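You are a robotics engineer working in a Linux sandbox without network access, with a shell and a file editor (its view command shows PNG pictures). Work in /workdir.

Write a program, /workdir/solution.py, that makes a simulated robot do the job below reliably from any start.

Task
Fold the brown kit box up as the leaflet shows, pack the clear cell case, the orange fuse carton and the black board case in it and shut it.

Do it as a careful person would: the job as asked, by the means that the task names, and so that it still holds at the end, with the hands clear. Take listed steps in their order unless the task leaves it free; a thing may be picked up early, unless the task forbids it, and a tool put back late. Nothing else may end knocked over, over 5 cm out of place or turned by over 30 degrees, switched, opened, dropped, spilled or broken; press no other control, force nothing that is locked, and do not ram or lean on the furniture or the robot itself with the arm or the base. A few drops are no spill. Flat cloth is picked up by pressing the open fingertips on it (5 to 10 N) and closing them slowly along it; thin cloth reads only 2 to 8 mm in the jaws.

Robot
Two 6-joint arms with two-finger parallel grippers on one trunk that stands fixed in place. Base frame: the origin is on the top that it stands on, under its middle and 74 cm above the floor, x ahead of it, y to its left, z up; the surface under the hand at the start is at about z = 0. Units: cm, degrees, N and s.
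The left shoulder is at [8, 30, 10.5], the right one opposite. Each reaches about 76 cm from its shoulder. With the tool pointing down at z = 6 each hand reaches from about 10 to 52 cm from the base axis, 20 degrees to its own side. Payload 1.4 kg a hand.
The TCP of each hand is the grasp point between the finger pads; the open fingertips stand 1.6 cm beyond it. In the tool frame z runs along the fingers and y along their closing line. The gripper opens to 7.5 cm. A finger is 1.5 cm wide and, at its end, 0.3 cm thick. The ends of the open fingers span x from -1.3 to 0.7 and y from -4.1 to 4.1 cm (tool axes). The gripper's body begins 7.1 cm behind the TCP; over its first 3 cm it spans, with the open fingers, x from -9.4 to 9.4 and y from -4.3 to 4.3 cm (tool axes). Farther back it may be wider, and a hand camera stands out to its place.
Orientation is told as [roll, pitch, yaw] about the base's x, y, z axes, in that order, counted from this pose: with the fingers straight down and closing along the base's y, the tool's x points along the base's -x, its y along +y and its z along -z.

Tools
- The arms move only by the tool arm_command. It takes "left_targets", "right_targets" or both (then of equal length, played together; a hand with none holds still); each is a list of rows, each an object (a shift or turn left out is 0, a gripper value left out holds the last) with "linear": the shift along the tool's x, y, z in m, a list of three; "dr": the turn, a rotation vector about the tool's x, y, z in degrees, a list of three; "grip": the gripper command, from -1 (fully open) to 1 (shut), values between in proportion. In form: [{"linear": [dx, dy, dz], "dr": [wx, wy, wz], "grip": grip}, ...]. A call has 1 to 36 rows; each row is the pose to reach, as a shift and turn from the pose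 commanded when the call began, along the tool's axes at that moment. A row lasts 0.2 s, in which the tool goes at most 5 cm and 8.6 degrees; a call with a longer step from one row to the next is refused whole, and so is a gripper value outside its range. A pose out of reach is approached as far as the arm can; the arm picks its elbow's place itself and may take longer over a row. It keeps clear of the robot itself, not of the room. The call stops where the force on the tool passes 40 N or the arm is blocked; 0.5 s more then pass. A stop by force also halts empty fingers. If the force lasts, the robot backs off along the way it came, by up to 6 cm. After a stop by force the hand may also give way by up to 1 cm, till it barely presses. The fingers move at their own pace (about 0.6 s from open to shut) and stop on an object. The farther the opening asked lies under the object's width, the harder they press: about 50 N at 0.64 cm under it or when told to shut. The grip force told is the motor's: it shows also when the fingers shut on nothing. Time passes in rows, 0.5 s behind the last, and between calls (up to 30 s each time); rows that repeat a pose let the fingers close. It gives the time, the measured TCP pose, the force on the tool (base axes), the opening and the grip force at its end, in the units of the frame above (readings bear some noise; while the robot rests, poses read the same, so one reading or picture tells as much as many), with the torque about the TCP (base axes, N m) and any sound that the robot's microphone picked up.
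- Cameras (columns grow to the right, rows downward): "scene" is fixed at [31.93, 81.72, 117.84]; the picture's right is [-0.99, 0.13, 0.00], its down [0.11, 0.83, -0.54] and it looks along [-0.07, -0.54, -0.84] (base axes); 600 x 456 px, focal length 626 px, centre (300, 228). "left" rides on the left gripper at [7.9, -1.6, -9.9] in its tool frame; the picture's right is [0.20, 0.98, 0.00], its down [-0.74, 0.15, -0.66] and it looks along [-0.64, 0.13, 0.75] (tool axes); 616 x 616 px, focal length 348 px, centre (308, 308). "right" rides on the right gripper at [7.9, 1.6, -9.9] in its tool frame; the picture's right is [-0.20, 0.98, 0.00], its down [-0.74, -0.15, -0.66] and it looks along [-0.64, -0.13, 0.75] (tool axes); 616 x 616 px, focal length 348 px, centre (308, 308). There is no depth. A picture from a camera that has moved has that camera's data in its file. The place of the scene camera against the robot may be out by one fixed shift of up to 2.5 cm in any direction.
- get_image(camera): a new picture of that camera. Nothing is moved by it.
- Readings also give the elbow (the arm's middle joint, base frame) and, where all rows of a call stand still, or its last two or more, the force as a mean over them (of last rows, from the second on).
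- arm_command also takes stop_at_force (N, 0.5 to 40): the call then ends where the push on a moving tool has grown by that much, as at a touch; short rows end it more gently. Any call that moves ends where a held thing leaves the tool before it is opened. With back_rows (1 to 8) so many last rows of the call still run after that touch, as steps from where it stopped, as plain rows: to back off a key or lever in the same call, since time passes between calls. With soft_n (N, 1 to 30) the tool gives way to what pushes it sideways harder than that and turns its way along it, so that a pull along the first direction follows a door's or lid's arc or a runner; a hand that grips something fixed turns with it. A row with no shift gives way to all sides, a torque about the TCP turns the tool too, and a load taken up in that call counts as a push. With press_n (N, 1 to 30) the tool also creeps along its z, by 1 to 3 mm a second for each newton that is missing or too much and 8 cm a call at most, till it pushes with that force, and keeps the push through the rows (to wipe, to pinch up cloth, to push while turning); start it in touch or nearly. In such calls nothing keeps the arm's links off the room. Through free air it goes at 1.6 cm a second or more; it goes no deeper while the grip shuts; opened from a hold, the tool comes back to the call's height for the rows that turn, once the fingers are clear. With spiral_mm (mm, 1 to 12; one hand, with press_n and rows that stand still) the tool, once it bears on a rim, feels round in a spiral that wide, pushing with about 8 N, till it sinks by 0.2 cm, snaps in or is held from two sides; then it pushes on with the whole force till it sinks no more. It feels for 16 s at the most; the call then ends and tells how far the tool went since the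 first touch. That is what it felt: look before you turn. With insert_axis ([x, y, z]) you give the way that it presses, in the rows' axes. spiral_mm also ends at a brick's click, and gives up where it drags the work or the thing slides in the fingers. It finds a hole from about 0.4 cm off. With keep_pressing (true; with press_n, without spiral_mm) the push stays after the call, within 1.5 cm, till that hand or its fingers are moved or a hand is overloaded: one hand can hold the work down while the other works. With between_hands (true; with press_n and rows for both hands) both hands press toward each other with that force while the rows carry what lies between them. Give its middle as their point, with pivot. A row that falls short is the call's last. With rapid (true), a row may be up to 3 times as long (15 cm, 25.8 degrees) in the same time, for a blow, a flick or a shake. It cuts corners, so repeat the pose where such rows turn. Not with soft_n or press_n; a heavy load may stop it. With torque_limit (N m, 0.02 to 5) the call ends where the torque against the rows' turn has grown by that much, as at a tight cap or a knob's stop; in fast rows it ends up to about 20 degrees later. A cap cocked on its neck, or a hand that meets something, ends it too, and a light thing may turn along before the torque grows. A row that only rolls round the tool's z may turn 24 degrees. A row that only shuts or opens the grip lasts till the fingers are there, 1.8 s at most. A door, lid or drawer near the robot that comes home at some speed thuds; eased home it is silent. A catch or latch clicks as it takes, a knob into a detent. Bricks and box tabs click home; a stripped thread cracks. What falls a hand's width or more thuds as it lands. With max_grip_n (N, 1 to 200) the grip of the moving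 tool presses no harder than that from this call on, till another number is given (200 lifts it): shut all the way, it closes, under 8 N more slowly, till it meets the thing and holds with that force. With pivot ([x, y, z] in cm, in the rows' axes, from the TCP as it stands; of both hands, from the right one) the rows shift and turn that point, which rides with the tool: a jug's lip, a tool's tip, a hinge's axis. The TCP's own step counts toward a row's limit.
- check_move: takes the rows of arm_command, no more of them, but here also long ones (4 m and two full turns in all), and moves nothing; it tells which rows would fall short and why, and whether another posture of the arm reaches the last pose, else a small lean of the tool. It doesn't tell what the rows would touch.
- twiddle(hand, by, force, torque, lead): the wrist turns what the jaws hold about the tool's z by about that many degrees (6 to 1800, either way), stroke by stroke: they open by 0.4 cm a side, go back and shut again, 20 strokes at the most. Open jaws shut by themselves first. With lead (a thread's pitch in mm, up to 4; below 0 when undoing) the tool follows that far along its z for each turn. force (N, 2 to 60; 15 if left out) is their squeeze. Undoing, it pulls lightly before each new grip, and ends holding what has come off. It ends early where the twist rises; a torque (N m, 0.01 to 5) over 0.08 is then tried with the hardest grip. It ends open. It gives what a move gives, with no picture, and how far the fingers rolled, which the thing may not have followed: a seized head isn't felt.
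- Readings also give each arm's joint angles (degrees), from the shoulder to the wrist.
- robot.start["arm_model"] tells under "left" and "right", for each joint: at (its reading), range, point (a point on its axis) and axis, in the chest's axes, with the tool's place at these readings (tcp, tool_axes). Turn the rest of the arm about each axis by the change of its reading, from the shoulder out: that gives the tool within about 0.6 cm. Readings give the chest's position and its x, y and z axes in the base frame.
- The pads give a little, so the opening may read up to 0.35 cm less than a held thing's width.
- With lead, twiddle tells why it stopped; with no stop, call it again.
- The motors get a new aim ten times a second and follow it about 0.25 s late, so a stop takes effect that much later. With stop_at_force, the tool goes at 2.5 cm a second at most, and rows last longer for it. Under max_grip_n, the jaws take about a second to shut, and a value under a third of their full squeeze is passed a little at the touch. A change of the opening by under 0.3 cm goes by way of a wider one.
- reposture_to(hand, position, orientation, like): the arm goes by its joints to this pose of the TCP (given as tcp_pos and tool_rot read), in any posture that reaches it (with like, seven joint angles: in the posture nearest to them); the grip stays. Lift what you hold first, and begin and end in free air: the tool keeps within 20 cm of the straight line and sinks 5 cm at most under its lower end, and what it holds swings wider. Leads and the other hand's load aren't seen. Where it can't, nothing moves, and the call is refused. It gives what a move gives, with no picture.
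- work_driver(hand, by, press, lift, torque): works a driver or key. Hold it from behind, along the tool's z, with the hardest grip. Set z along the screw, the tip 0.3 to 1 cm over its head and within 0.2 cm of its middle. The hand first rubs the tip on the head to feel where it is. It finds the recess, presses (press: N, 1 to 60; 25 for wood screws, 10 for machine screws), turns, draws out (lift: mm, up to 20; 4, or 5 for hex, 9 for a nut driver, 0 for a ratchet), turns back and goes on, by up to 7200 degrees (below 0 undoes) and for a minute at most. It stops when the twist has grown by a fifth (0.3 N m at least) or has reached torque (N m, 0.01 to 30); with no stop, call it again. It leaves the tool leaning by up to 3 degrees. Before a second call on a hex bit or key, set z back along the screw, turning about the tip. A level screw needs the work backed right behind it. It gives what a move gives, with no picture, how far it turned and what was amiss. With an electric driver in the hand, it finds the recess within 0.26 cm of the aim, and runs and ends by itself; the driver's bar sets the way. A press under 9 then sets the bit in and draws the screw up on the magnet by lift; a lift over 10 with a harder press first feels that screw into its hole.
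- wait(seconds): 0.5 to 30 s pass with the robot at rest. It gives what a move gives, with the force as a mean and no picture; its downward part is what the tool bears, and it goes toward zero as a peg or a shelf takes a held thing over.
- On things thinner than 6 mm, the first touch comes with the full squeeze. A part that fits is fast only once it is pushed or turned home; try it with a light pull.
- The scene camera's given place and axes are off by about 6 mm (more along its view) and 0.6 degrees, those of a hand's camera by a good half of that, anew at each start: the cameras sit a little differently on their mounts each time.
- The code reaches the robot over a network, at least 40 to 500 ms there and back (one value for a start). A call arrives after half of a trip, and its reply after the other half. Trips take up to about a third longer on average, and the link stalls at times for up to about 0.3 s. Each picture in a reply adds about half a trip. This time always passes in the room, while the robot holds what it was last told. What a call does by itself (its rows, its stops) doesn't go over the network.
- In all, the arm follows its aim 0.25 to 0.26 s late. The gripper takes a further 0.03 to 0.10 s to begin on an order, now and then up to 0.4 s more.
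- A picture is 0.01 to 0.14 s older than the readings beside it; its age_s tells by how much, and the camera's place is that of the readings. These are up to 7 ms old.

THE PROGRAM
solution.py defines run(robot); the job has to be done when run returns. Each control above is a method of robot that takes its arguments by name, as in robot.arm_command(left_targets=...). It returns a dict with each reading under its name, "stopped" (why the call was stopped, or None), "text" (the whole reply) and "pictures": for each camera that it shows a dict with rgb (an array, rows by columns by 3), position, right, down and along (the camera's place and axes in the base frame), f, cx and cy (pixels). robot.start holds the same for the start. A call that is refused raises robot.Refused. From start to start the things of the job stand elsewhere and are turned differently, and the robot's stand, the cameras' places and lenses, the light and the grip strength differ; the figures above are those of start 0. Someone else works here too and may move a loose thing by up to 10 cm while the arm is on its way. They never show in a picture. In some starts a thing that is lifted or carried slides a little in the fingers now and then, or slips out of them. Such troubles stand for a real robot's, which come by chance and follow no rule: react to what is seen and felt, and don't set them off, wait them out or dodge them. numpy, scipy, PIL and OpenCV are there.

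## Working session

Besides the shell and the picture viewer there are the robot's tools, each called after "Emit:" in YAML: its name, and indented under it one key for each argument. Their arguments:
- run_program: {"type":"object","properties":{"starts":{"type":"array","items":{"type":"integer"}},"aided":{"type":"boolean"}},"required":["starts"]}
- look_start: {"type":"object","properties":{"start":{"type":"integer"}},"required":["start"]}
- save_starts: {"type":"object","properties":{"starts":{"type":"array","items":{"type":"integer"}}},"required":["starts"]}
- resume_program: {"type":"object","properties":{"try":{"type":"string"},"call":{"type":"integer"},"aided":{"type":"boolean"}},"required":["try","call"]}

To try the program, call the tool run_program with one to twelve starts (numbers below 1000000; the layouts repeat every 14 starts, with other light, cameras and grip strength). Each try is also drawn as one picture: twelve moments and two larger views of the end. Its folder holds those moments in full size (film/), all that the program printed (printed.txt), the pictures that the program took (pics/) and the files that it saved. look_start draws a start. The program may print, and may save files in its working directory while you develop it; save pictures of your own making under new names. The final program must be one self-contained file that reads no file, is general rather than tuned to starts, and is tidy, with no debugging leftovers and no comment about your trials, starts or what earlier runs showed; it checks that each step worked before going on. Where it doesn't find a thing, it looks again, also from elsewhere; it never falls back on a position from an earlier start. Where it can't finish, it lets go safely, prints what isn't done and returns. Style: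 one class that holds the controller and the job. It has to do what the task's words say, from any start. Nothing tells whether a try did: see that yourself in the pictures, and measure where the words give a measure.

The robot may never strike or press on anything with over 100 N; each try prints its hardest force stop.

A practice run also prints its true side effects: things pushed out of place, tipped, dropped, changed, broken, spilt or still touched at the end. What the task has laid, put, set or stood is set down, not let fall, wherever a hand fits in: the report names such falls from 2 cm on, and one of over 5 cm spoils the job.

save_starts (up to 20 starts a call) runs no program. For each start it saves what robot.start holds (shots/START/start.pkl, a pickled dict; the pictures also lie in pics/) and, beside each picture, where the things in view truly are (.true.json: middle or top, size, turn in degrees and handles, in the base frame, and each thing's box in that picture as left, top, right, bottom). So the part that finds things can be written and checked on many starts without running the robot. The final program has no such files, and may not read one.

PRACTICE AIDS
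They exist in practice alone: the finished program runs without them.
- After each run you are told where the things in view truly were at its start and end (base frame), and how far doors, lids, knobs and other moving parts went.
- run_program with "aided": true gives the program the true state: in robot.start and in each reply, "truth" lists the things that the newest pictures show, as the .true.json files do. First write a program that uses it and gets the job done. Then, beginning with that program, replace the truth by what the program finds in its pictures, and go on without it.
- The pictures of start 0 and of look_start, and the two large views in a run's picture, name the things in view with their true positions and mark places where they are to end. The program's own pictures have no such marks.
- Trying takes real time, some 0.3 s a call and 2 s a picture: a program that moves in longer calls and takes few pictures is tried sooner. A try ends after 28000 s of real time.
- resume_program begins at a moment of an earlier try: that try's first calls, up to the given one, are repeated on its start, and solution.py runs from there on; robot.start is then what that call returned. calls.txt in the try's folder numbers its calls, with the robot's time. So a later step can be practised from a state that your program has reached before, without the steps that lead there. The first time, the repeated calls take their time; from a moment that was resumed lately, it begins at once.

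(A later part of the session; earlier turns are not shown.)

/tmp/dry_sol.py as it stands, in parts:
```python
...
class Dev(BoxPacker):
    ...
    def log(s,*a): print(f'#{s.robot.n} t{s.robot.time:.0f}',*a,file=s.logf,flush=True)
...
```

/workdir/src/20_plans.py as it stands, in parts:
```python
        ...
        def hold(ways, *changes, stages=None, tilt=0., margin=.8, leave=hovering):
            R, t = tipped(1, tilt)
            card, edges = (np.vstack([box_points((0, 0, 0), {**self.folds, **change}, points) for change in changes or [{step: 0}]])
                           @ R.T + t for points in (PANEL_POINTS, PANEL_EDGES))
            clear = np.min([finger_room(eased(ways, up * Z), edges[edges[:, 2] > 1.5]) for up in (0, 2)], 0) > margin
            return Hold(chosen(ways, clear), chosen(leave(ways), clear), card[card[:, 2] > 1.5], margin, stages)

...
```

```bash
cd /workdir
for k in 11 13; do echo == $k; awk '/STEP 13/,0' runs/077_start$k/log.txt | grep -vE 'see |slide|station' | cut -c1-190 | sed -E 's/^#([0-9]+) t[0-9]+ +/\1 /' | head -42; done
```

```text
== 11
495 STEP 13 left wing fold_wing cpu35 pics83
496 item cell scene 0.51 err [-1.   0.6  2.5]
496 item fuse scene 0.9 err [-0.4  0.9  4. ]
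496 item board scene 0.0 err [0. 0. 0.]
509 PLAN left wing [15.7  8.4 22.3] 2.0 left [19.3 13.5  5.9] [-0.  -0.6 -0.8] 0 hold[19.3 -2.3  0.3][ 0.1  0.2 -1. ]
516 take r [18.1 -2.3  5.3] e[ 0.1  0.  -0.5] F[6. 2. 1.] w0.0 | 
520 take l [19.2 13.5  5.8] e[-0.1  0.  -0.2] F[-3. -1. -1.] w0.0 | 
521 under l [19.3 10.5  0.6] e[ 0.  -0.2  0.1] F[ 3.  2. -1.] w0.0 | 
522 fold_wing r [19.  -2.3  2.7] e[-0.1 -0.   0.3] F[-2. -1.  2.] w0.0 | back=17 box[16.1  7.8 22. ] tilt7 z1.2
523 meet r [18.8 -2.  -0.1] e[-0.5  0.3 -0.4] F[-6. -4. 21.] w0.0 l [19.4 10.6  0.3] e[ 0.1 -0.1 -0.1] F[ 2.  3. -1.] w0.0 | LW=26 RW=2 tilt17 z2.0
527 sweep f6 l [19.3  8.7  2. ] e[ 0.  -0.4  0.2] F[-1.  7. -2.] w0.0 | LW=77 tilt17 z2.0
535 sweep f13 l [19.3  6.6  0.7] e[ 0.  -0.5 -0.6] F[1. 3. 7.] w0.0 | LW=170 tilt17 z2.0
537 back l [19.3 10.5  6.5] e[-0.  -0.  -0.1] F[-4. -1. -4.] w0.0 | LW=102 tilt17 z2.0
545 SAW LW 101/102±0.9 back 17/17±2.0 | box[16.   7.4 22. ]
545 STEP 14 right wing fold_wing cpu38 pics90
546 item cell scene 0.0 err [0. 0. 0.]
546 item fuse scene 0.78 err [-0.4  0.9  4. ]
546 item board scene 0.0 err [0. 0. 0.]
562 PLAN right wing [ 23.4  30.3 -49.8] 2.0 right [ 18.8 -13.5   6.1] [ 0.3  0.6 -0.8] 0 hold[18.3  2.3  0.3][ 0.1 -0.2 -1. ]
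566 take l [17.2  2.3  4.9] e[-0.1  0.  -0.1] F[-3. -1.  1.] w0.0 | 
570 take r [ 18.9 -13.6   6.1] e[ 0.  -0.1 -0. ] F[0. 0. 2.] w0.0 | 
571 under r [ 18.9 -11.4   0.5] e[ 0.1 -0.3 -0.2] F[ 2. -4.  0.] w0.0 | 
572 fold_wing l [18.2  2.3  2.1] e[ 0.  -0.   0.1] F[-0.  1.  1.] w0.0 |  tilt9 z1.2
573 meet l [18.2  2.3 -0.1] e[-0.1 -0.  -0.4] F[ 1.  3. 25.] w0.0 r [ 18.7 -10.5   0.8] e[-0.1  0.2  0.1] F[ 2. -4. -1.] w0.0 | box[ 24.7  30.3 -51. ] tilt16 z1.9
577 sweep f1 r [18.4 -8.8  2. ] e[0.1 0.3 0.2] F[ 5. -8. -2.] w0.0 |  tilt16 z1.9
583 sweep f4 r [18.3 -6.6  0.8] e[ 0.   0.4 -0.5] F[ 1. -5.  1.] w0.0 |  tilt16 z1.9
585 back r [ 18.4 -10.6   6.2] e[ 0.1 -0.1 -0.4] F[-0.  2. -4.] w0.0 |  tilt16 z1.9
594 SAW RW 5/1±2.4 back 16/16±0.4 | 
595 item cell scene 0.92 err [-0.7  1.   2. ]
595 item fuse scene 0.93 err [-0.3  0.9  0. ]
595 item board scene 0.0 err [0. 0. 0.]
595 PLAN right wing [ 23.9  31.  -50.2] 2.0 right [ 18.8 -13.5   6.1] [ 0.3  0.6 -0.8] 0 hold[18.3  2.3  0.3][ 0.1 -0.2 -1. ]
600 take l [17.4  2.2  5. ] e[ 0.1 -0.1  0.1] F[ 0. -1.  2.] w0.0 | 
604 take r [ 18.8 -13.7   6.1] e[ 0.  -0.2 -0. ] F[0. 0. 1.] w0.0 | 
605 under r [ 18.8 -11.5   0.5] e[-0.  -0.3 -0.2] F[ 3. -9.  0.] w0.0 | 
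606 fold_wing l [18.2  2.3  2.1] e[ 0.1 -0.   0.2] F[-1. -0.  2.] w0.0 |  tilt8 z1.0
607 meet l [18.3  2.3 -0. ] e[ 0.  -0.  -0.3] F[-2.  2. 25.] w0.0 r [ 18.9 -11.    0.5] e[ 0.  -0.3 -0.2] F[ 1. -5.  1.] w0.0 | box[ 25.3  30.9 -51. ] tilt16 z1.9
611 sweep f1 r [18.2 -8.7  2.1] e[-0.1  0.4  0.3] F[ 5. -9. -3.] w0.0 |  tilt16 z1.9
617 sweep f3 r [18.3 -6.8  0.7] e[-0.   0.2 -0.5] F[ 1. -4.  0.] w0.0 |  tilt16 z1.9
619 back r [ 18.5 -10.7   6.1] e[ 0.1 -0.2 -0.5] F[ 2. -2. -3.] w0.0 |  tilt16 z1.9
629 SAW RW -0/0±1.7 back 15/16±0.4 | 
630 item cell scene 0.91 err [-0.6  1.   2. ]
== 13
457 STEP 13 left wing fold_wing cpu31 pics78
458 item cell scene 0.94 err [-1.3  0.4  1. ]
458 item fuse scene 0.86 err [-1.1  0.3  0.5]
458 item board scene 1.01 err [-1.1  0.5  1.5]
471 PLAN left wing [18.  11.7 15. ] 1.2 left [17.7 13.8  6.1] [-0.3 -0.5 -0.8] 0 hold[18.3 -2.3  0.3][ 0.2  0.1 -1. ]
478 take r [16.9 -2.4  5.9] e[-0.  -0.1  0.2] F[-2. -1. -0.] w0.0 | 
483 take l [17.6 13.9  5.7] e[-0.2  0.1 -0.3] F[-3. -2. -0.] w0.0 | 
484 under l [17.7 11.1  0.5] e[-0.1  0.1 -0. ] F[ 2.  2. -0.] w0.0 | 
485 fold_wing r [18.1 -2.2  2.5] e[-0.1  0.1  0.3] F[2. 2. 3.] w0.0 | back=17 box[19.  11.8 15. ] tilt8 z1.5
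486 meet r [17.6 -2.3 -0.4] e[-0.7  0.  -0.7] F[ 4.  0. 26.] w0.0 l [17.8 10.9  0.5] e[ 0.1 -0.1 -0.1] F[ 1.  1. -2.] w0.0 | LW=36 RW=2 tilt16 z1.9
490 sweep f6 l [17.8  9.5  1.7] e[-0.4  0.   0. ] F[-1.  8. -3.] w0.0 | LW=69 tilt16 z1.9
498 sweep f11 l [18.   6.7  0.8] e[-0.2 -0.7 -0.4] F[-1.  2.  7.] w0.0 | LW=161 tilt16 z1.9
500 back l [18.2 11.   6.2] e[-0.1  0.  -0.2] F[ 2. -1. -3.] w0.0 | LW=96 tilt16 z1.9
507 SAW LW 96/96±1.0 back 15/16±3.4 | 
507 STEP 14 right wing fold_wing cpu34 pics85
508 item cell scene 0.93 err [-1.3  0.4  1. ]
508 item fuse scene 0.86 err [-1.2  0.4 -1.5]
508 item board scene 1.0 err [-1.1  0.4  4. ]
523 PLAN right wing [ 23.4  30.2 -49.6] 2.0 right [ 18.3 -13.5   5.9] [-0.   0.6 -0.8] 0 hold[18.3  2.3  0.3][-0.2 -0.1 -1. ]
527 take l [17.3  2.3  4.4] e[-0.1 -0.  -0.2] F[5. 4. 1.] w0.0 | 
532 take r [ 18.3 -13.5   6. ] e[-0.  0.  0.] F[-1.  1.  1.] w0.0 | 
533 under r [ 18.4 -11.1   0.3] e[ 0.1 -0.2 -0.1] F[ 2. -5.  0.] w0.0 | 
534 fold_wing l [18.1  2.3  1.9] e[-0.1  0.  -0. ] F[-0.  1.  2.] w0.0 | box[ 24.4  30.1 -51. ] tilt8 z1.2
535 meet l [18.1  2.2 -0.3] e[-0.2 -0.1 -0.6] F[ 1.  5. 24.] w0.0 r [ 18.3 -10.8   0.3] e[ 0.  -0.1 -0.2] F[ 1. -3. -0.] w0.0 | RW=11 box[ 25.1  30.6 -51. ] tilt15 z1.9
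539 sweep f8 r [ 18.3 -10.6   0.4] e[ 0.  -1.6 -1.4] F[  3. -18.  -4.] w0.0 |  tilt15 z1.9
557 sweep f16 r [ 18.3 -10.7  -0.2] e[ 0.  -3.7 -1.4] F[  1. -17.  14.] w0.0 | RW=5 tilt15 z1.9
559 back r [ 18.4 -10.7   6.1] e[ 0.1 -0.2 -0.5] F[-1.  2. -3.] w0.0 | RW=2 tilt15 z1.9
568 SAW RW 3/2±2.5 back 15/15±0.3 | 
569 item cell scene 0.94 err [-1.4  0.5  0.5]
569 item fuse scene 0.85 err [-1.4  0.5 -1. ]
569 item board scene 0.97 err [-1.1  0.6  0. ]
569 PLAN right wing [ 23.9  30.6 -50.4] 1.9 right [ 19.8 -13.5   6.1] [ 0.3  0.6 -0.8] 0 hold[19.3  2.3  0.3][ 0.2 -0.4 -0.9]
575 take l [18.1  2.3  5. ] e[-0.2  0.  -0.1] F[-2. -0.  2.] w0.0 | 
580 take r [ 20.  -13.8   5.8] e[ 0.2 -0.3 -0.4] F[ 5. -7. -1.] w0.0 | 
581 under r [ 20.  -11.3   0.5] e[ 0.1 -0.1 -0.1] F[ 1. -5.  0.] w0.0 | 
582 fold_wing l [19.1  2.3  2.1] e[-0.   0.   0.1] F[-1.  1.  2.] w0.0 |  tilt8 z1.2
583 meet l [19.   2.2 -0.4] e[-0.3 -0.1 -0.7] F[ 2.  5. 24.] w0.0 r [ 20.1 -10.9   0.3] e[ 0.2 -0.2 -0.3] F[ 1. -4. -1.] w0.0 | back=15 RW=11 box[ 25.7  31.3 -51. ] tilt15 z1.8
587 sweep f8 r [ 20.1 -10.7   0.4] e[ 0.8 -1.7 -1.4] F[  5. -18.  -3.] w0.0 |  tilt15 z1.8
605 sweep f16 r [ 20.1 -10.8   0. ] e[ 0.7 -3.8 -1.2] F[  2. -15.  15.] w0.0 | RW=8 tilt15 z1.8
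607 back r [ 19.5 -10.7   6.1] e[ 0.1 -0.2 -0.5] F[ 2.  0. -5.] w0.0 | RW=2 tilt15 z1.8
616 SAW RW 1/2±1.5 back 15/15±0.3 | 
617 item cell scene 0.94 err [-1.3  0.5  1. ]
```

```bash
cd /workdir; for k in 2 6 9 5; do echo == $k; awk '/STEP 15/,/STEP 16/' runs/077_start$k/log.txt | grep -vE 'see |slide|station' | cut -c1-215 | sed -E 's/^#([0-9]+) t[0-9]+ +/\1 /' | grep -E 'PLAN|!|SAW|sweep|meet' | head -14; done
```

```text
== 2
770 PLAN flap [  22.3   15.6 -105.8] 1.9 right [26.9 -0.5  6.1] [-0.6 -0.3 -0.8] 0 hold[15.6  0.   0.3][ 0.4 -0.  -0.9]
780 ! ['stopped in row 11 (right hand): the force on the tool passed its limit at 40 N (the readings are from after the stop); the commanded pose is now the m'] [-0.2, 0.1, -0.9] [0.4, 0.4, 0.3]
797 SAW flap 2/0±1.7 back 17/18±0.4 | 
798 PLAN flap [  22.3   15.8 -105.2] 1.9 right [26.9 -0.5  6.1] [-0.6 -0.3 -0.8] 0 hold[15.6  0.   0.3][ 0.4 -0.  -0.9]
810 meet l [15.1 -0.3 -0.2] e[-0.5 -0.3 -0.5] F[-3.  1. 25.] w0.0 r [24.3 -0.6  0.4] e[ 0.2 -0.1 -0.3] F[ 5. -0. -0.] w0.0 | lid=0 flap=44 tilt18 z2.1
814 sweep f7 r [22.7 -0.5  1.4] e[ 0.2 -0.5 -0.5] F[12. -4. -5.] w0.0 | flap=81 tilt18 z2.1
822 ! ['stopped in row 1 (right hand): the arm was blocked (hand on something outside); the commanded pose is now the measured one'] [-0.3, 0.5, 2.9] [-1.4, -2.9, 0.1]
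839 SAW flap 79/70±1.9 back 19/18±0.5 | flap=70 box[  23.1   15.8 -105. ]
== 6
649 PLAN flap [  22.    15.8 -104.8] 1.7 right [26.9  3.5  6.1] [-0.6  0.3 -0.8] 0 hold[17.1  3.   0.3][ 0.5  0.3 -0.8]
660 meet l [16.5  3.1 -0.4] e[-0.6  0.1 -0.7] F[-3.  3. 24.] w0.0 r [24.4  3.7  0.2] e[ 0.3  0.1 -0.4] F[ 7. -0. -3.] w0.0 | lid=0 flap=49 box[  22.2   15.3 -104. ] tilt17 z2.0
664 sweep f7 r [23.   3.8  1.2] e[ 0.5  0.8 -0.7] F[10.  2. -7.] w0.0 | flap=82 tilt17 z2.0
669 ! ['stopped in row 1 (right hand): the arm was blocked (hand on something outside); the commanded pose is now the measured one'] [0.1, 1.1, 2.4] [-0.2, 0.9, 1.3]
685 SAW flap 51/50±1.8 back 16/17±0.4 | flap=50 box[  21.3   17.3 -101. ]
686 PLAN flap [  21.4   17.1 -101.7] 1.9 right [26.9 -3.5  6.1] [-0.6 -0.3 -0.8] 0 hold[15.6 -3.   0.3][ 0.4 -0.  -0.9]
698 meet l [15.2 -3.  -0.3] e[-0.4  0.  -0.6] F[-4.  2. 26.] w0.0 r [23.5 -3.4  0.8] e[-0.7  0.1  0.2] F[ 3.  0. -3.] w0.0 | flap=63 box[  21.3   16.9 -101. ] tilt17 z2.1
702 sweep f5 r [22.8 -3.2  1.3] e[ 0.3 -0.2 -0.5] F[ 9. -2. -3.] w0.0 | flap=82 tilt17 z2.1
707 ! ['stopped in row 1 (right hand): the arm was blocked (hand on something outside); the commanded pose is now the measured one'] [-0.7, 1.6, 3.1] [-0.7, -2.4, 1.3]
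721 SAW flap 55/54±1.6 back 16/17±0.5 | flap=54 box[  21.6   17.4 -101. ]
722 PLAN flap [  21.6   17.2 -101.9] 1.9 right [26.9 -3.5  6.1] [-0.6 -0.3 -0.8] 0 hold[15.6 -3.   0.3][ 0.4 -0.  -0.9]
734 meet l [15.4 -2.8 -0.1] e[-0.2  0.2 -0.4] F[-4.  2. 24.] w0.0 r [23.4 -3.4  1.1] e[-0.7  0.1  0.5] F[ 3.  0. -2.] w0.0 | flap=66 tilt17 z2.0
738 sweep f5 r [22.7 -3.3  1.4] e[ 0.2 -0.3 -0.4] F[10. -1. -4.] w0.0 | flap=86 tilt17 z2.0
743 ! ['stopped in row 1 (right hand): the arm was blocked (hand on something outside); the commanded pose is now the measured one'] [-0.9, 1.5, 2.3] [-1.3, -2.1, 1.2]
== 9
711 PLAN flap [ 22.7 -16.  106.4] 1.8 left [26.9 -3.5  6.1] [-0.6 -0.3 -0.8] 0 hold[17.1 -3.   0.3][ 0.4 -0.2 -0.9]
723 meet r [16.5 -2.7 -0.5] e[-0.6  0.3 -0.8] F[-3. -1. 25.] w0.0 l [24.2 -3.5  0.4] e[ 0.1  0.  -0.2] F[ 8. -2.  0.] w0.0 | lid=0 flap=46 box[ 21.9 -15.4 105. ] tilt17 z2.0
727 sweep f6 l [22.8 -3.6  1.3] e[ 0.2 -0.5 -0.6] F[12. -2. -6.] w0.0 | flap=80 tilt17 z2.0
732 ! ['stopped in row 1 (left hand): the arm was blocked (hand on something outside); the commanded pose is now the measured one'] [-0.8, 0.2, 0.3] [-1.8, -1.9, 3.0]
746 SAW flap 71/48±1.5 back 13/17±1.2 | flap=48 box[ 21.9 -16.2 104. ]
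== 5
682 PLAN flap [  22.2   16.  -105.3] 1.9 right [26.9  0.   5.9] [-0.6  0.  -0.8] 0 hold[15.6  0.   0.3][ 0.4 -0.  -0.9]
691 ! ['stopped in row 12 (right hand): the force on the tool passed its limit at 40 N (the readings are from after the stop); the commanded pose is now the m'] [1.0, -0.2, 0.3] [0.1, -0.9, 1.4]
707 SAW flap 2/0±1.6 back 14/15±0.4 | 
708 PLAN flap [  22.    16.1 -104.9] 1.9 right [26.9 -0.5  6.1] [-0.6 -0.3 -0.8] 0 hold[15.6  0.   0.3][ 0.4 -0.  -0.9]
720 meet l [15.2 -0.1 -0.2] e[-0.4 -0.1 -0.5] F[-2. -0. 24.] w0.0 r [24.4 -0.5  0.3] e[ 0.3  0.1 -0.4] F[ 4. -2. -2.] w0.0 | lid=0 flap=43 tilt15 z1.8
724 sweep f7 r [22.8 -0.5  1.4] e[ 0.3 -0.5 -0.5] F[10. -2. -4.] w0.0 | flap=81 tilt15 z1.8
731 sweep f15 r [17.8  0.4  3.6] e[-4.2  0.5  1.6] F[ 0. -1. -5.] w0.0 | flap=102 tilt15 z1.8
742 SAW flap 60/57±1.4 back 18/18±0.5 | back=18 flap=57 box[  22.7   17.7 -105. ]
```

```bash
cd /workdir; cat > /tmp/w.py <<'E'
import re,glob
for k in (0,1,2,3,5,6,7,9,10,11,12,13):
    L=open(f'runs/077_start{k}/log.txt').read().split('\n')
    cur=None
    for l in L:
        t=re.sub(r'^#\d+ t\d+ +','',l)
        if t.startswith('PLAN') :
            cur=None
            if 'wing' in t:
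                m=re.match(r'PLAN (\w+) wing (\[.*?\]) (\S+) (\w+) (\[.*?\]) (\[.*?\]) \S+ hold(\[.*?\])',t)
                cur=[f'{k:2d} {m[1][0]}W {m[4][0]} z{re.sub(" +"," ",m[6])}']; print(); print(cur[0],end=' ')
        elif cur:
            h=cur[0].split()[2]
            if t.startswith('under'):
                m=re.match(r'under \w \[(.*?)\] e\[(.*?)\]',t); print('U',m[1].split()[1:],m[2].split()[1:],end=' ')
            elif t.startswith('meet'):
                m=re.findall(r' \w \[(.*?)\] e\[(.*?)\]',t); print('M',m[1][0].split()[1:],re.findall(r'[LR]W=\d+',t),'mv' if 'box' in t else '',end=' ')
            elif t.startswith('sweep'): print(t.split()[1],re.findall(r'[LR]W=(\d+)',t),end=' ')
            elif t.startswith('SAW'): print(t.split('|')[0][4:].split('back')[0],'b',re.findall(r'back (\d+/\d+)',t),end=' ')
            elif t.startswith('!'): print('!!',end=' ')
E
python /tmp/w.py | tr -d "'," | cut -c1-200
```

```text
 0 lW l z[ 0.3 -0.6 -0.8] U [11.4 0.8] [-0. 0.1] M [10.9 0.5] [LW=24 RW=2] mv f7 [91] f14 [172] LW 96/102±0.9  b [16/17] 
 0 rW r z[-0.3 0.6 -0.8] U [-11.3 0.5] [-0.2 -0.1] M [-11. 0.3] [RW=14] mv f8 [] f16 [11] RW 3/2±2.9  b [17/17] 
 0 rW r z[-0. 0.6 -0.8] U [-11. 0.4] [-0.2 -0.] M [-10.9 0.1] [RW=22] mv f7 [86] f9 [164] RW 93/98±0.9  b [16/17] 
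 1 lW l z[ 0.3 -0.6 -0.8] U [10.9 0.7] [-0.1 0.1] M [10.6 0.6] [LW=30] mv f6 [79] f14 [172] LW 92/103±1.0  b [16/17] 
 1 rW r z[-0.3 0.6 -0.8] U [-11.4 0.6] [-0.2 -0.1] M [-10.9 0.2] [RW=12] mv f8 [13] f16 [9] RW 4/2±2.9  b [15/16] 
 1 rW r z[-0.3 0.6 -0.8] U [-11.3 0.6] [-0.1 -0.1] M [-11. 0.3] [RW=20] mv f8 [28] f16 [19] RW 11/11±2.0  b [15/16] 
 1 rW r z[-0.3 0.6 -0.8] U [-11.5 0.6] [-0.3 -0.1] M [-10.8 0.7] [RW=21] mv f7 [25] f16 [10] RW 11/12±1.9  b [16/16] 
 1 rW r z[-0.3 0.6 -0.8] U [-11.5 0.6] [-0.3 -0.1] M [-10.8 0.6] [RW=21] mv f7 [28] f16 [13] RW 11/12±1.5  b [16/16] 
 1 rW r z[-0.3 0.6 -0.8] U [-11.3 0.6] [-0.1 -0.1] M [-11. 0.5] [RW=24] mv f8 [83] f9 [166] RW 96/100±4.8  b [16/16] 
 2 lW l z[-0. -0.6 -0.8] U [10.7 0.4] [0. -0.] M [10.8 0.3] [LW=23 RW=2] mv f7 [88] f14 [172] LW 104/102±1.1  b [17/18] 
 2 rW r z[-0. 0.6 -0.8] U [-11. 0.1] [-0.3 -0.3] M [-10.9 0.2] [RW=18] mv f8 [20] f16 [16] RW 7/7±1.4  b [16/17] 
 2 rW r z[-0.3 0.6 -0.8] U [-11.2 0.5] [-0. -0.1] M [-10.7 0.3] [RW=21] mv f8 [28] f16 [20] RW 10/11±3.2  b [16/17] 
 2 rW r z[-0.3 0.6 -0.8] U [-11.2 0.6] [-0.1 -0.1] M [-10.7 0.6] [RW=22] mv f7 [26] f16 [15] RW 9/12±1.8  b [17/17] 
 2 rW r z[-0.3 0.6 -0.8] U [-11.1 0.5] [-0. -0.1] M [-10.8 0.3] [RW=25] mv f8 [41] f10 [168] RW 84/101±1.0  b [16/17] 
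 2 rW r z[-0.3 0.6 -0.8] U [-11.3 0.6] [-0. -0.1] M [-10.1 1.1] [] mv f1 [] f7 [170] RW 104/103±1.0  b [15/17] 
 3 lW l z[-0. -0.6 -0.8] U [10.8 0.4] [0.1 -0.1] M [10.4 0.4] [RW=2 LW=28] mv f6 [77] f12 [168] LW 93/101±0.9  b [16/17] 
 3 rW r z[-0.3 0.6 -0.8] U [-11.3 0.6] [-0.1 -0.1] M [-10.8 0.5] [] mv f1 [] f4 [] RW 10/0±6.2  b [16/16] 
 3 rW r z[-0.3 0.6 -0.8] U [-11.2 0.6] [-0. -0.] M [-10.7 0.3] [RW=18] mv f7 [24] f16 [17] RW 8/9±1.7  b [16/16] 
 3 rW r z[-0.3 0.6 -0.8] U [-11.2 0.6] [-0.1 -0.] M [-10.6 0.3] [RW=27] mv f6 [80] f15 [88] RW 61/61±1.6  b [16/16] 
 3 rW r z[-0.3 0.6 -0.8] U [-11.1 0.7] [-0.1 0.] M [-9.9 1.3] [RW=63]  f3 [85] f10 [172] RW 98/103±5.9  b [16/16] 
 5 lW l z[-0. -0.6 -0.8] U [10.8 0.3] [-0. -0.1] M [10.8 0.2] [RW=2 LW=26] mv f7 [78] f12 [172] LW 93/102±0.9  b [16/16] 
 5 rW r z[-0.3 0.6 -0.8] U [-11.3 0.5] [-0.2 -0.2] M [-11.2 0.3] [RW=12]  f9 [] f16 [10] RW 1/2±1.9  b [15/15] 
 5 rW r z[-0.3 0.6 -0.8] U [-11.4 0.4] [-0.2 -0.3] M [-10.7 0.3] [RW=26] mv f7 [67] f13 [88] RW 55/51±2.1  b [13/15] 
 5 rW r z[-0. 0.6 -0.8] U [-11.3 0.2] [-0.2 -0.2] M [-10.1 0.8] [RW=53]  f3 [78] f11 [172] RW 101/103±1.3  b [15/15] 
 6 lW l z[ 0.3 -0.6 -0.8] U [11.1 0.7] [0.1 0.] M [10.9 0.4] [RW=2 LW=28] mv f7 [82] f12 [172] LW 102/103±0.9  b [17/17] 
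 6 rW r z[-0.3 0.6 -0.8] U [-11.3 0.5] [-0.2 -0.1] M [-10.9 0.4] [RW=16] mv f8 [20] f16 [15] RW 7/7±1.8  b [17/16] 
 6 rW r z[-0.3 0.6 -0.8] U [-11.3 0.5] [-0.2 -0.1] M [-10.8 0.4] [RW=28] mv f6 [80] f10 [172] RW 96/103±1.3  b [16/16] 
 7 lW l z[ 0.3 -0.6 -0.8] U [10.8 0.7] [-0.2 0.] M [10.8 0.4] [LW=29]  f7 [85] f16 [172] LW 100/103±1.0  b [17/17] 
 7 rW r z[-0.3 0.6 -0.8] U [-11.2 0.6] [-0.2 -0.1] M [-10.7 0.3] [RW=25] mv f6 [82] f13 [87] RW 10/49±6.2  b [16/16] 
 7 rW r z[-0.3 0.6 -0.8] U [-11.4 0.5] [-0.3 -0.1] M [-10.3 1.1] [RW=55] mv f3 [80] f12 [172] RW 97/103±1.5  b [16/16] 
 9 rW r z[ 0.3 0.6 -0.8] U [-10.9 0.6] [0.1 -0.] M [-10.9 0.4] [LW=2 RW=32] mv f6 [84] f15 [172] RW 97/103±0.8  b [16/17] 
 9 lW l z[-0.3 -0.6 -0.8] U [11.3 0.6] [0.1 -0.1] M [10.8 0.4] [LW=21] mv f8 [25] f16 [19] LW 10/10±6.1  b [16/16] 
 9 lW l z[-0.3 -0.6 -0.8] U [11.2 0.5] [0.1 -0.2] M [10.7 0.4] [LW=29] mv f7 [86] f11 [172] LW 79/103±1.5  b [17/16] 
 9 lW l z[-0.3 -0.6 -0.8] U [11.3 0.5] [0.2 -0.2] M [10. 1.1] []  f1 [] f7 [171] LW 91/103±0.9  b [16/16] 
10 rW r z[-0. 0.6 -0.8] U [-10.6 0.5] [0.1 0.1] M [-10.6 0.4] [LW=2 RW=23]  f8 [88] f12 [166] RW 95/100±0.9  b [16/17] 
10 lW l z[-0.3 -0.6 -0.8] U [11.4 0.4] [0.3 -0.2] M [10.9 0.3] [LW=24] mv f7 [90] f11 [169] LW 97/102±1.6  b [17/17] 
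11 lW l z[-0. -0.6 -0.8] U [10.5 0.6] [-0.2 0.1] M [10.6 0.3] [LW=26 RW=2]  f6 [77] f13 [170] LW 101/102±0.9  b [17/17] 
11 rW r z[ 0.3 0.6 -0.8] U [-11.4 0.5] [-0.3 -0.2] M [-10.5 0.8] [] mv f1 [] f4 [] RW 5/1±2.4  b [16/16] 
11 rW r z[ 0.3 0.6 -0.8] U [-11.5 0.5] [-0.3 -0.2] M [-11. 0.5] [] mv f1 [] f3 [] RW -0/0±1.7  b [15/16] 
11 rW r z[ 0.3 0.6 -0.8] U [-11.6 0.5] [-0.4 -0.1] M [-10.6 0.8] [] mv f1 [] f3 [] RW 3/0±2.6  b [16/16] 
11 rW r z[ 0.3 0.6 -0.8] U [-11.5 0.5] [-0.3 -0.2] M [-10.8 0.5] [] mv f1 [] f4 [] RW 2/1±2.1  b [15/16] 
11 rW r z[ 0.3 0.6 -0.8] U [-11.5 0.5] [-0.2 -0.2] M [-10.8 0.4] [RW=13] mv f8 [] f16 [11] RW 3/2±1.7  b [15/16] 
11 rW r z[-0. 0.6 -0.8] U [-11.1 0.4] [-0.2 -0.1] M [-11. 0.2] [RW=12] mv f8 [] f16 [10] RW 3/1±2.0  b [16/16] 
12 lW l z[-0. -0.6 -0.8] U [10.6 0.4] [-0.1 -0.1] M [10.6 0.3] [LW=28 RW=2] mv f6 [77] f13 [172] LW 100/102±0.9  b [17/18] 
12 rW r z[-0. 0.6 -0.8] U [-10.9 0.5] [-0.2 0.] M [-11. 0.1] [RW=20] mv f8 [108] f9 [164] RW 93/98±0.9  b [17/17] 
13 lW l z[-0.3 -0.5 -0.8] U [11.1 0.5] [0.1 -0.] M [10.9 0.5] [LW=36 RW=2]  f6 [69] f11 [161] LW 96/96±1.0  b [15/16] 
13 rW r z[-0. 0.6 -0.8] U [-11.1 0.3] [-0.2 -0.1] M [-10.8 0.3] [RW=11] mv f8 [] f16 [5] RW 3/2±2.5  b [15/15] 
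13 rW r z[ 0.3 0.6 -0.8] U [-11.3 0.5] [-0.1 -0.1] M [-10.9 0.3] [RW=11] mv f8 [] f16 [8] RW 1/2±1.5  b [15/15] 
13 rW r z[-0. 0.6 -0.8] U [-11.2 0.3] [-0.3 -0.2] M [-10.9 0.1] [RW=11] mv f9 [14] f16 [9] RW 1/1±1.3  b [15/15] 
13 rW r z[-0. 0.6 -0.8] U [-11.1 0.3] [-0.2 -0.1] M [-10.8 0.1] [RW=12] mv f9 [14] f16 [8] RW 45/1±6.2  b [16/15] 
13 rW r z[-0. 0.6 -0.8] U [-10.9 0.2] [-0.2 -0.2] M [-10.5 0.2] [RW=26] mv f6 [77] f13 [87] RW 56/50±1.8  b [14/15] 
13 rW r z[-0. 0.6 -0.8] U [-11.1 0.3] [-0.2 -0.2] M [-10. 0.9] [RW=54] mv f3 [78] f12 [172] RW 73/103±1.0  b [14/15] 
```

```bash
cd /workdir; grep -h -A0 -E 'sweep f.*[LR]W=(8[0-9]|1[5-7][0-9])' runs/077_start*/log.txt | awk '{f=substr($4,2)+0; if (f>=7 && $0 ~ / [-]?[678]\.[0-9] +[-0-9.]+\] e/) print}' | sed -E 's/^#[0-9]+ t[0-9]+ +//; s/tilt.*//; s/w0.0//' | cut -c1-100 | sort -t'|' -k2 | awk 'NR<=12 || NR>26'; echo; awk '/STEP 17/,0' runs/077_start0/log.txt | grep -vE 'station' | cut -c1-170 | sed -E 's/^#([0-9]+) t[0-9]+ +/\1 /' | head -90
```

```text
sweep f11 l [18.   6.7  0.8] e[-0.2 -0.7 -0.4] F[-1.  2.  7.]  | LW=161 
sweep f12 l [18.2  6.6  0.7] e[-0.1 -0.4 -0.5] F[-0.  4.  8.]  | LW=168 
sweep f11 l [17.9  6.6  0.8] e[-0.3 -0.5 -0.5] F[-2.  4.  6.]  | LW=169 
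sweep f13 l [19.3  6.6  0.7] e[ 0.  -0.5 -0.6] F[1. 3. 7.]  | LW=170 
sweep f7 l [18.3  6.3  0.9] e[-0.  -0.7 -0.4] F[0. 5. 3.]  | LW=171 
sweep f11 l [18.1  6.8  0.6] e[-0.2 -0.2 -0.7] F[-0.  9.  7.]  | LW=172 
sweep f12 l [18.4  6.6  0.6] e[ 0.1 -0.4 -0.7] F[0. 4. 6.]  | LW=172 
sweep f12 l [18.6  6.5  0.8] e[ 0.3 -0.5 -0.5] F[1. 3. 8.]  | LW=172 
sweep f13 l [19.2  6.8  0.6] e[-0.1 -0.2 -0.7] F[0. 6. 8.]  | LW=172 
sweep f14 l [18.3  6.9  0.6] e[-0.  -0.2 -0.7] F[1. 4. 9.]  | LW=172 
sweep f14 l [18.5  6.6  0.8] e[ 0.2 -0.5 -0.5] F[2. 4. 7.]  | LW=172 
sweep f14 l [18.6  6.6  0.8] e[ 0.3 -0.5 -0.5] F[1. 5. 8.]  | LW=172 
sweep f12 r [18.9 -7.3  0.5] e[-0.4 -0.3 -0.8] F[ -0. -11.   8.]  | RW=172 
sweep f8 r [18.4 -8.6  2.5] e[0.1 0.5 0.6] F[  3. -11.  -2.]  | RW=83 
sweep f7 r [18.6 -8.6  2.2] e[0.3 0.5 0.3] F[  5. -14.  -2.]  | RW=86 
sweep f13 r [19.8 -8.3 -0.1] e[ 0.5 -1.2 -1.3] F[  2. -13.   9.]  | RW=87 
sweep f13 r [18.5 -8.2  0.1] e[ 0.2 -1.2 -1.2] F[-1. -8. 11.]  | RW=88 
sweep f15 r [19.4 -8.3  0.1] e[ 0.2 -1.2 -1.2] F[  0. -13.  12.]  | RW=88 
sweep f8 r [19.3 -8.2  2.3] e[0.  0.9 0.4] F[ 1. -8. -0.]  | RW=88 

713 STEP 17 clear cell case pack cpu49 pics119
714 item cell scene 0.93 err [-0.3  0.7  3.5]
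714 item fuse scene 0.75 err [-0.3  0.4 -2. ]
714 item board scene 1.14 err [ 0.5 -0.8  3. ]
714 PLAN pack [  24.3   12.  -104.9] 1.2 None
714 CARRY clear cell case [ 50.8  42.9 194.5] [0. 5. 0.]
718 item cell left 0.87 err [-0.4  0.6  0. ]
720 jaws left 4.39 [50.8 43.4  1. ]
722 jaws left 4.39 [29.  10.8  5.5]
724 see left True 34 2 d [ 0.1  0.1 -0. ] err [-0.2 -0.1  1.1] 
731 item cell left 0.0 err [0. 0. 0.]
731 LET GO Trouble('the clear cell case is not where it was')
737 search scene True [  24.5   12.  -105.6] err [-0.  -0.2  0.4]
738 item cell scene 0.82 err [ 0.1 -0.3 -5. ]
738 CARRY clear cell case [29.4 10.4 70. ] [0. 5. 0.]
741 see left True 111 4 d [-0.1  0.   0.6] err [-0.1 -0.2  1.1] 
741 CAL left True [-0.1  0.6  0.7  0.4  2.8  2.1] [-0.  -1.2  0.1  0.2 -0.5  0.2 -0.3 -0.   1. ]
744 item cell left 0.75 err [-0.1  0.3  3.5]
746 jaws left 4.43 [29.2 11.   1. ]
747 jaws left 4.43 [29.3 10.7  5.4]
749 see left True 24 2 d [ 0.  0. -0.] err [-0.2 -0.1  1. ] 
756 item cell left 0.73 err [-0.2  0.4 -1.5]
756 lies [-0.1  4.9 -4.5] truly [0.3 5.1 1.5] -3.0 0
756 STEP 18 orange fuse carton pack cpu58 pics129
757 item fuse scene 0.74 err [-0.3  0.4  1. ]
757 item board scene 1.08 err [ 0.5 -0.6 -7. ]
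757 PLAN pack [  24.4   12.1 -105. ] 1.2 None
757 CARRY orange fuse carton [ 34.7  47.  211. ] [0. 0. 0.]
761 item fuse left 0.91 err [-0.6  0.3  0.5]
763 jaws left 3.16 [34.7 47.1  1.1]
764 jaws left 3.16 [24.3 12.2  6.1]
766 see left True 72 0 d [ 0.1  0.  -0. ] err [-0.1 -0.  -0. ] 
773 item fuse left 0.93 err [0.1 0.2 0. ]
773 lies [-0.2 -0.1 -1. ] truly [ 0.1 -0.2  1.7] -1.0 0
773 STEP 19 black board case pack cpu68 pics133
774 item board scene 1.04 err [ 0.5 -0.6 -4. ]
774 slide left [0.  9.3 1.7] [ 0.  0. -1.] 28 [17.5  2.5 15. ]
778 see left None 14 1 d [0. 0. 0.] err [-0.1 -0.  -0. ] 
779 slide l [0.2 9.2 2.6] e[ 0.2 -0.1 -0.1] F[1. 2. 3.] w2.6 | box[  24.6   12.1 -105. ]
780 slide l [0.2 9.1 1.5] e[ 0.2 -0.2 -0.2] F[-1.  0.  3.] w0.2 | LS=90
789 slide l [-0.1  9.4  6.6] e[-0.1  0.1 -0.1] F[-0.  0. -4.] w2.6 | box[17.3  2.8 15. ]
791 see left True 55 0 d [-0.4  0.2  0.2] err [-0.  -0.   0.4] 
791 slide left [0.  9.3 1.7] [ 0.  0. -1.] 4 [18.  0. 15.]
795 see left True 94 1 d [ 0.  -0.2 -0.2] err [-0.  -0.2  0.2] 
796 slide l [-0.2  9.3  2.5] e[-0.2  0.  -0.2] F[-1. -2.  4.] w2.6 | 
797 slide l [-0.1  9.3  1.7] e[-0.1  0.  -0. ] F[-0.  1.  2.] w0.2 | 
800 slide l [0.  9.4 6.6] e[ 0.   0.1 -0.1] F[-2.  2. -4.] w2.6 | LS=92 box[18.   0.5 15. ]
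802 see left True 90 0 d [ 0.2  0.1 -0.1] err [ 0.2 -0.1  0.4] 
802 PLAN pack [18.2  0.4 15.4] 0.3 None
802 CARRY black board case [ 27.1 -31.1  -2.5] [-0. -5. -0.]
807 item board right 0.64 err [-0.3  0.1 -0.5]
809 jaws right 4.46 [ 28.3 -31.1   0.6]
810 ! ['stopped in row 18 (right hand): the held thing left the tool; the commanded pose is now the measured one'] [0.0, 0.8, 0.4] [0.5, 4.2, 2.4]
811 jaws right 0.0 [21.6 -4.3  5.6]
811 LET GO Trouble('the black board case has slipped from the jaws')
819 search scene False [18.2  0.4 15.4] err [ 0.2 -0.1  0.4]
819 search scene False [18.2  0.4 15.4] err [ 0.2 -0.1  0.4]
822 search left False [18.2  0.4 15.4] err [ 0.2 -0.1  0.4]
822 search left False [18.2  0.4 15.4] err [ 0.2 -0.1  0.4]
825 search left False [18.2  0.4 15.4] err [ 0.2 -0.1  0.4]
825 search left False [18.2  0.4 15.4] err [ 0.2 -0.1  0.4]
828 search left False [18.2  0.4 15.4] err [ 0.2 -0.1  0.4]
828 search left False [18.2  0.4 15.4] err [ 0.2 -0.1  0.4]
829 search scene False [18.2  0.4 15.4] err [ 0.2 -0.1  0.4]
829 search scene False [18.2  0.4 15.4] err [ 0.2 -0.1  0.4]
833 search right False [18.2  0.4 15.4] err [ 0.2 -0.1  0.4]
833 search right False [18.2  0.4 15.4] err [ 0.2 -0.1  0.4]
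836 search right False [18.2  0.4 15.4] err [ 0.2 -0.1  0.4]
836 search right False [18.2  0.4 15.4] err [ 0.2 -0.1  0.4]
839 search right False [18.2  0.4 15.4] err [ 0.2 -0.1  0.4]
839 search right False [18.2  0.4 15.4] err [ 0.2 -0.1  0.4]
840 search scene False [18.2  0.4 15.4] err [ 0.2 -0.1  0.4]
840 search scene False [18.2  0.4 15.4] err [ 0.2 -0.1  0.4]
841 LET GO Trouble('the box is nowhere to be seen')
846 search scene False [18.2  0.4 15.4] err [ 0.2 -0.1  0.4]
846 search scene False [18.2  0.4 15.4] err [ 0.2 -0.1  0.4]
849 search left False [18.2  0.4 15.4] err [ 0.2 -0.1  0.4]
849 search left False [18.2  0.4 15.4] err [ 0.2 -0.1  0.4]
852 search left False [18.2  0.4 15.4] err [ 0.2 -0.1  0.4]
852 search left False [18.2  0.4 15.4] err [ 0.2 -0.1  0.4]
855 search left False [18.2  0.4 15.4] err [ 0.2 -0.1  0.4]
855 search left False [18.2  0.4 15.4] err [ 0.2 -0.1  0.4]
856 search scene False [18.2  0.4 15.4] err [ 0.2 -0.1  0.4]
856 search scene False [18.2  0.4 15.4] err [ 0.2 -0.1  0.4]
860 search right False [18.2  0.4 15.4] err [ 0.2 -0.1  0.4]
860 search right False [18.2  0.4 15.4] err [ 0.2 -0.1  0.4]
863 search right False [18.2  0.4 15.4] err [ 0.2 -0.1  0.4]
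863 search right False [18.2  0.4 15.4] err [ 0.2 -0.1  0.4]
866 search right False [18.2  0.4 15.4] err [ 0.2 -0.1  0.4]
866 search right False [18.2  0.4 15.4] err [ 0.2 -0.1  0.4]
```

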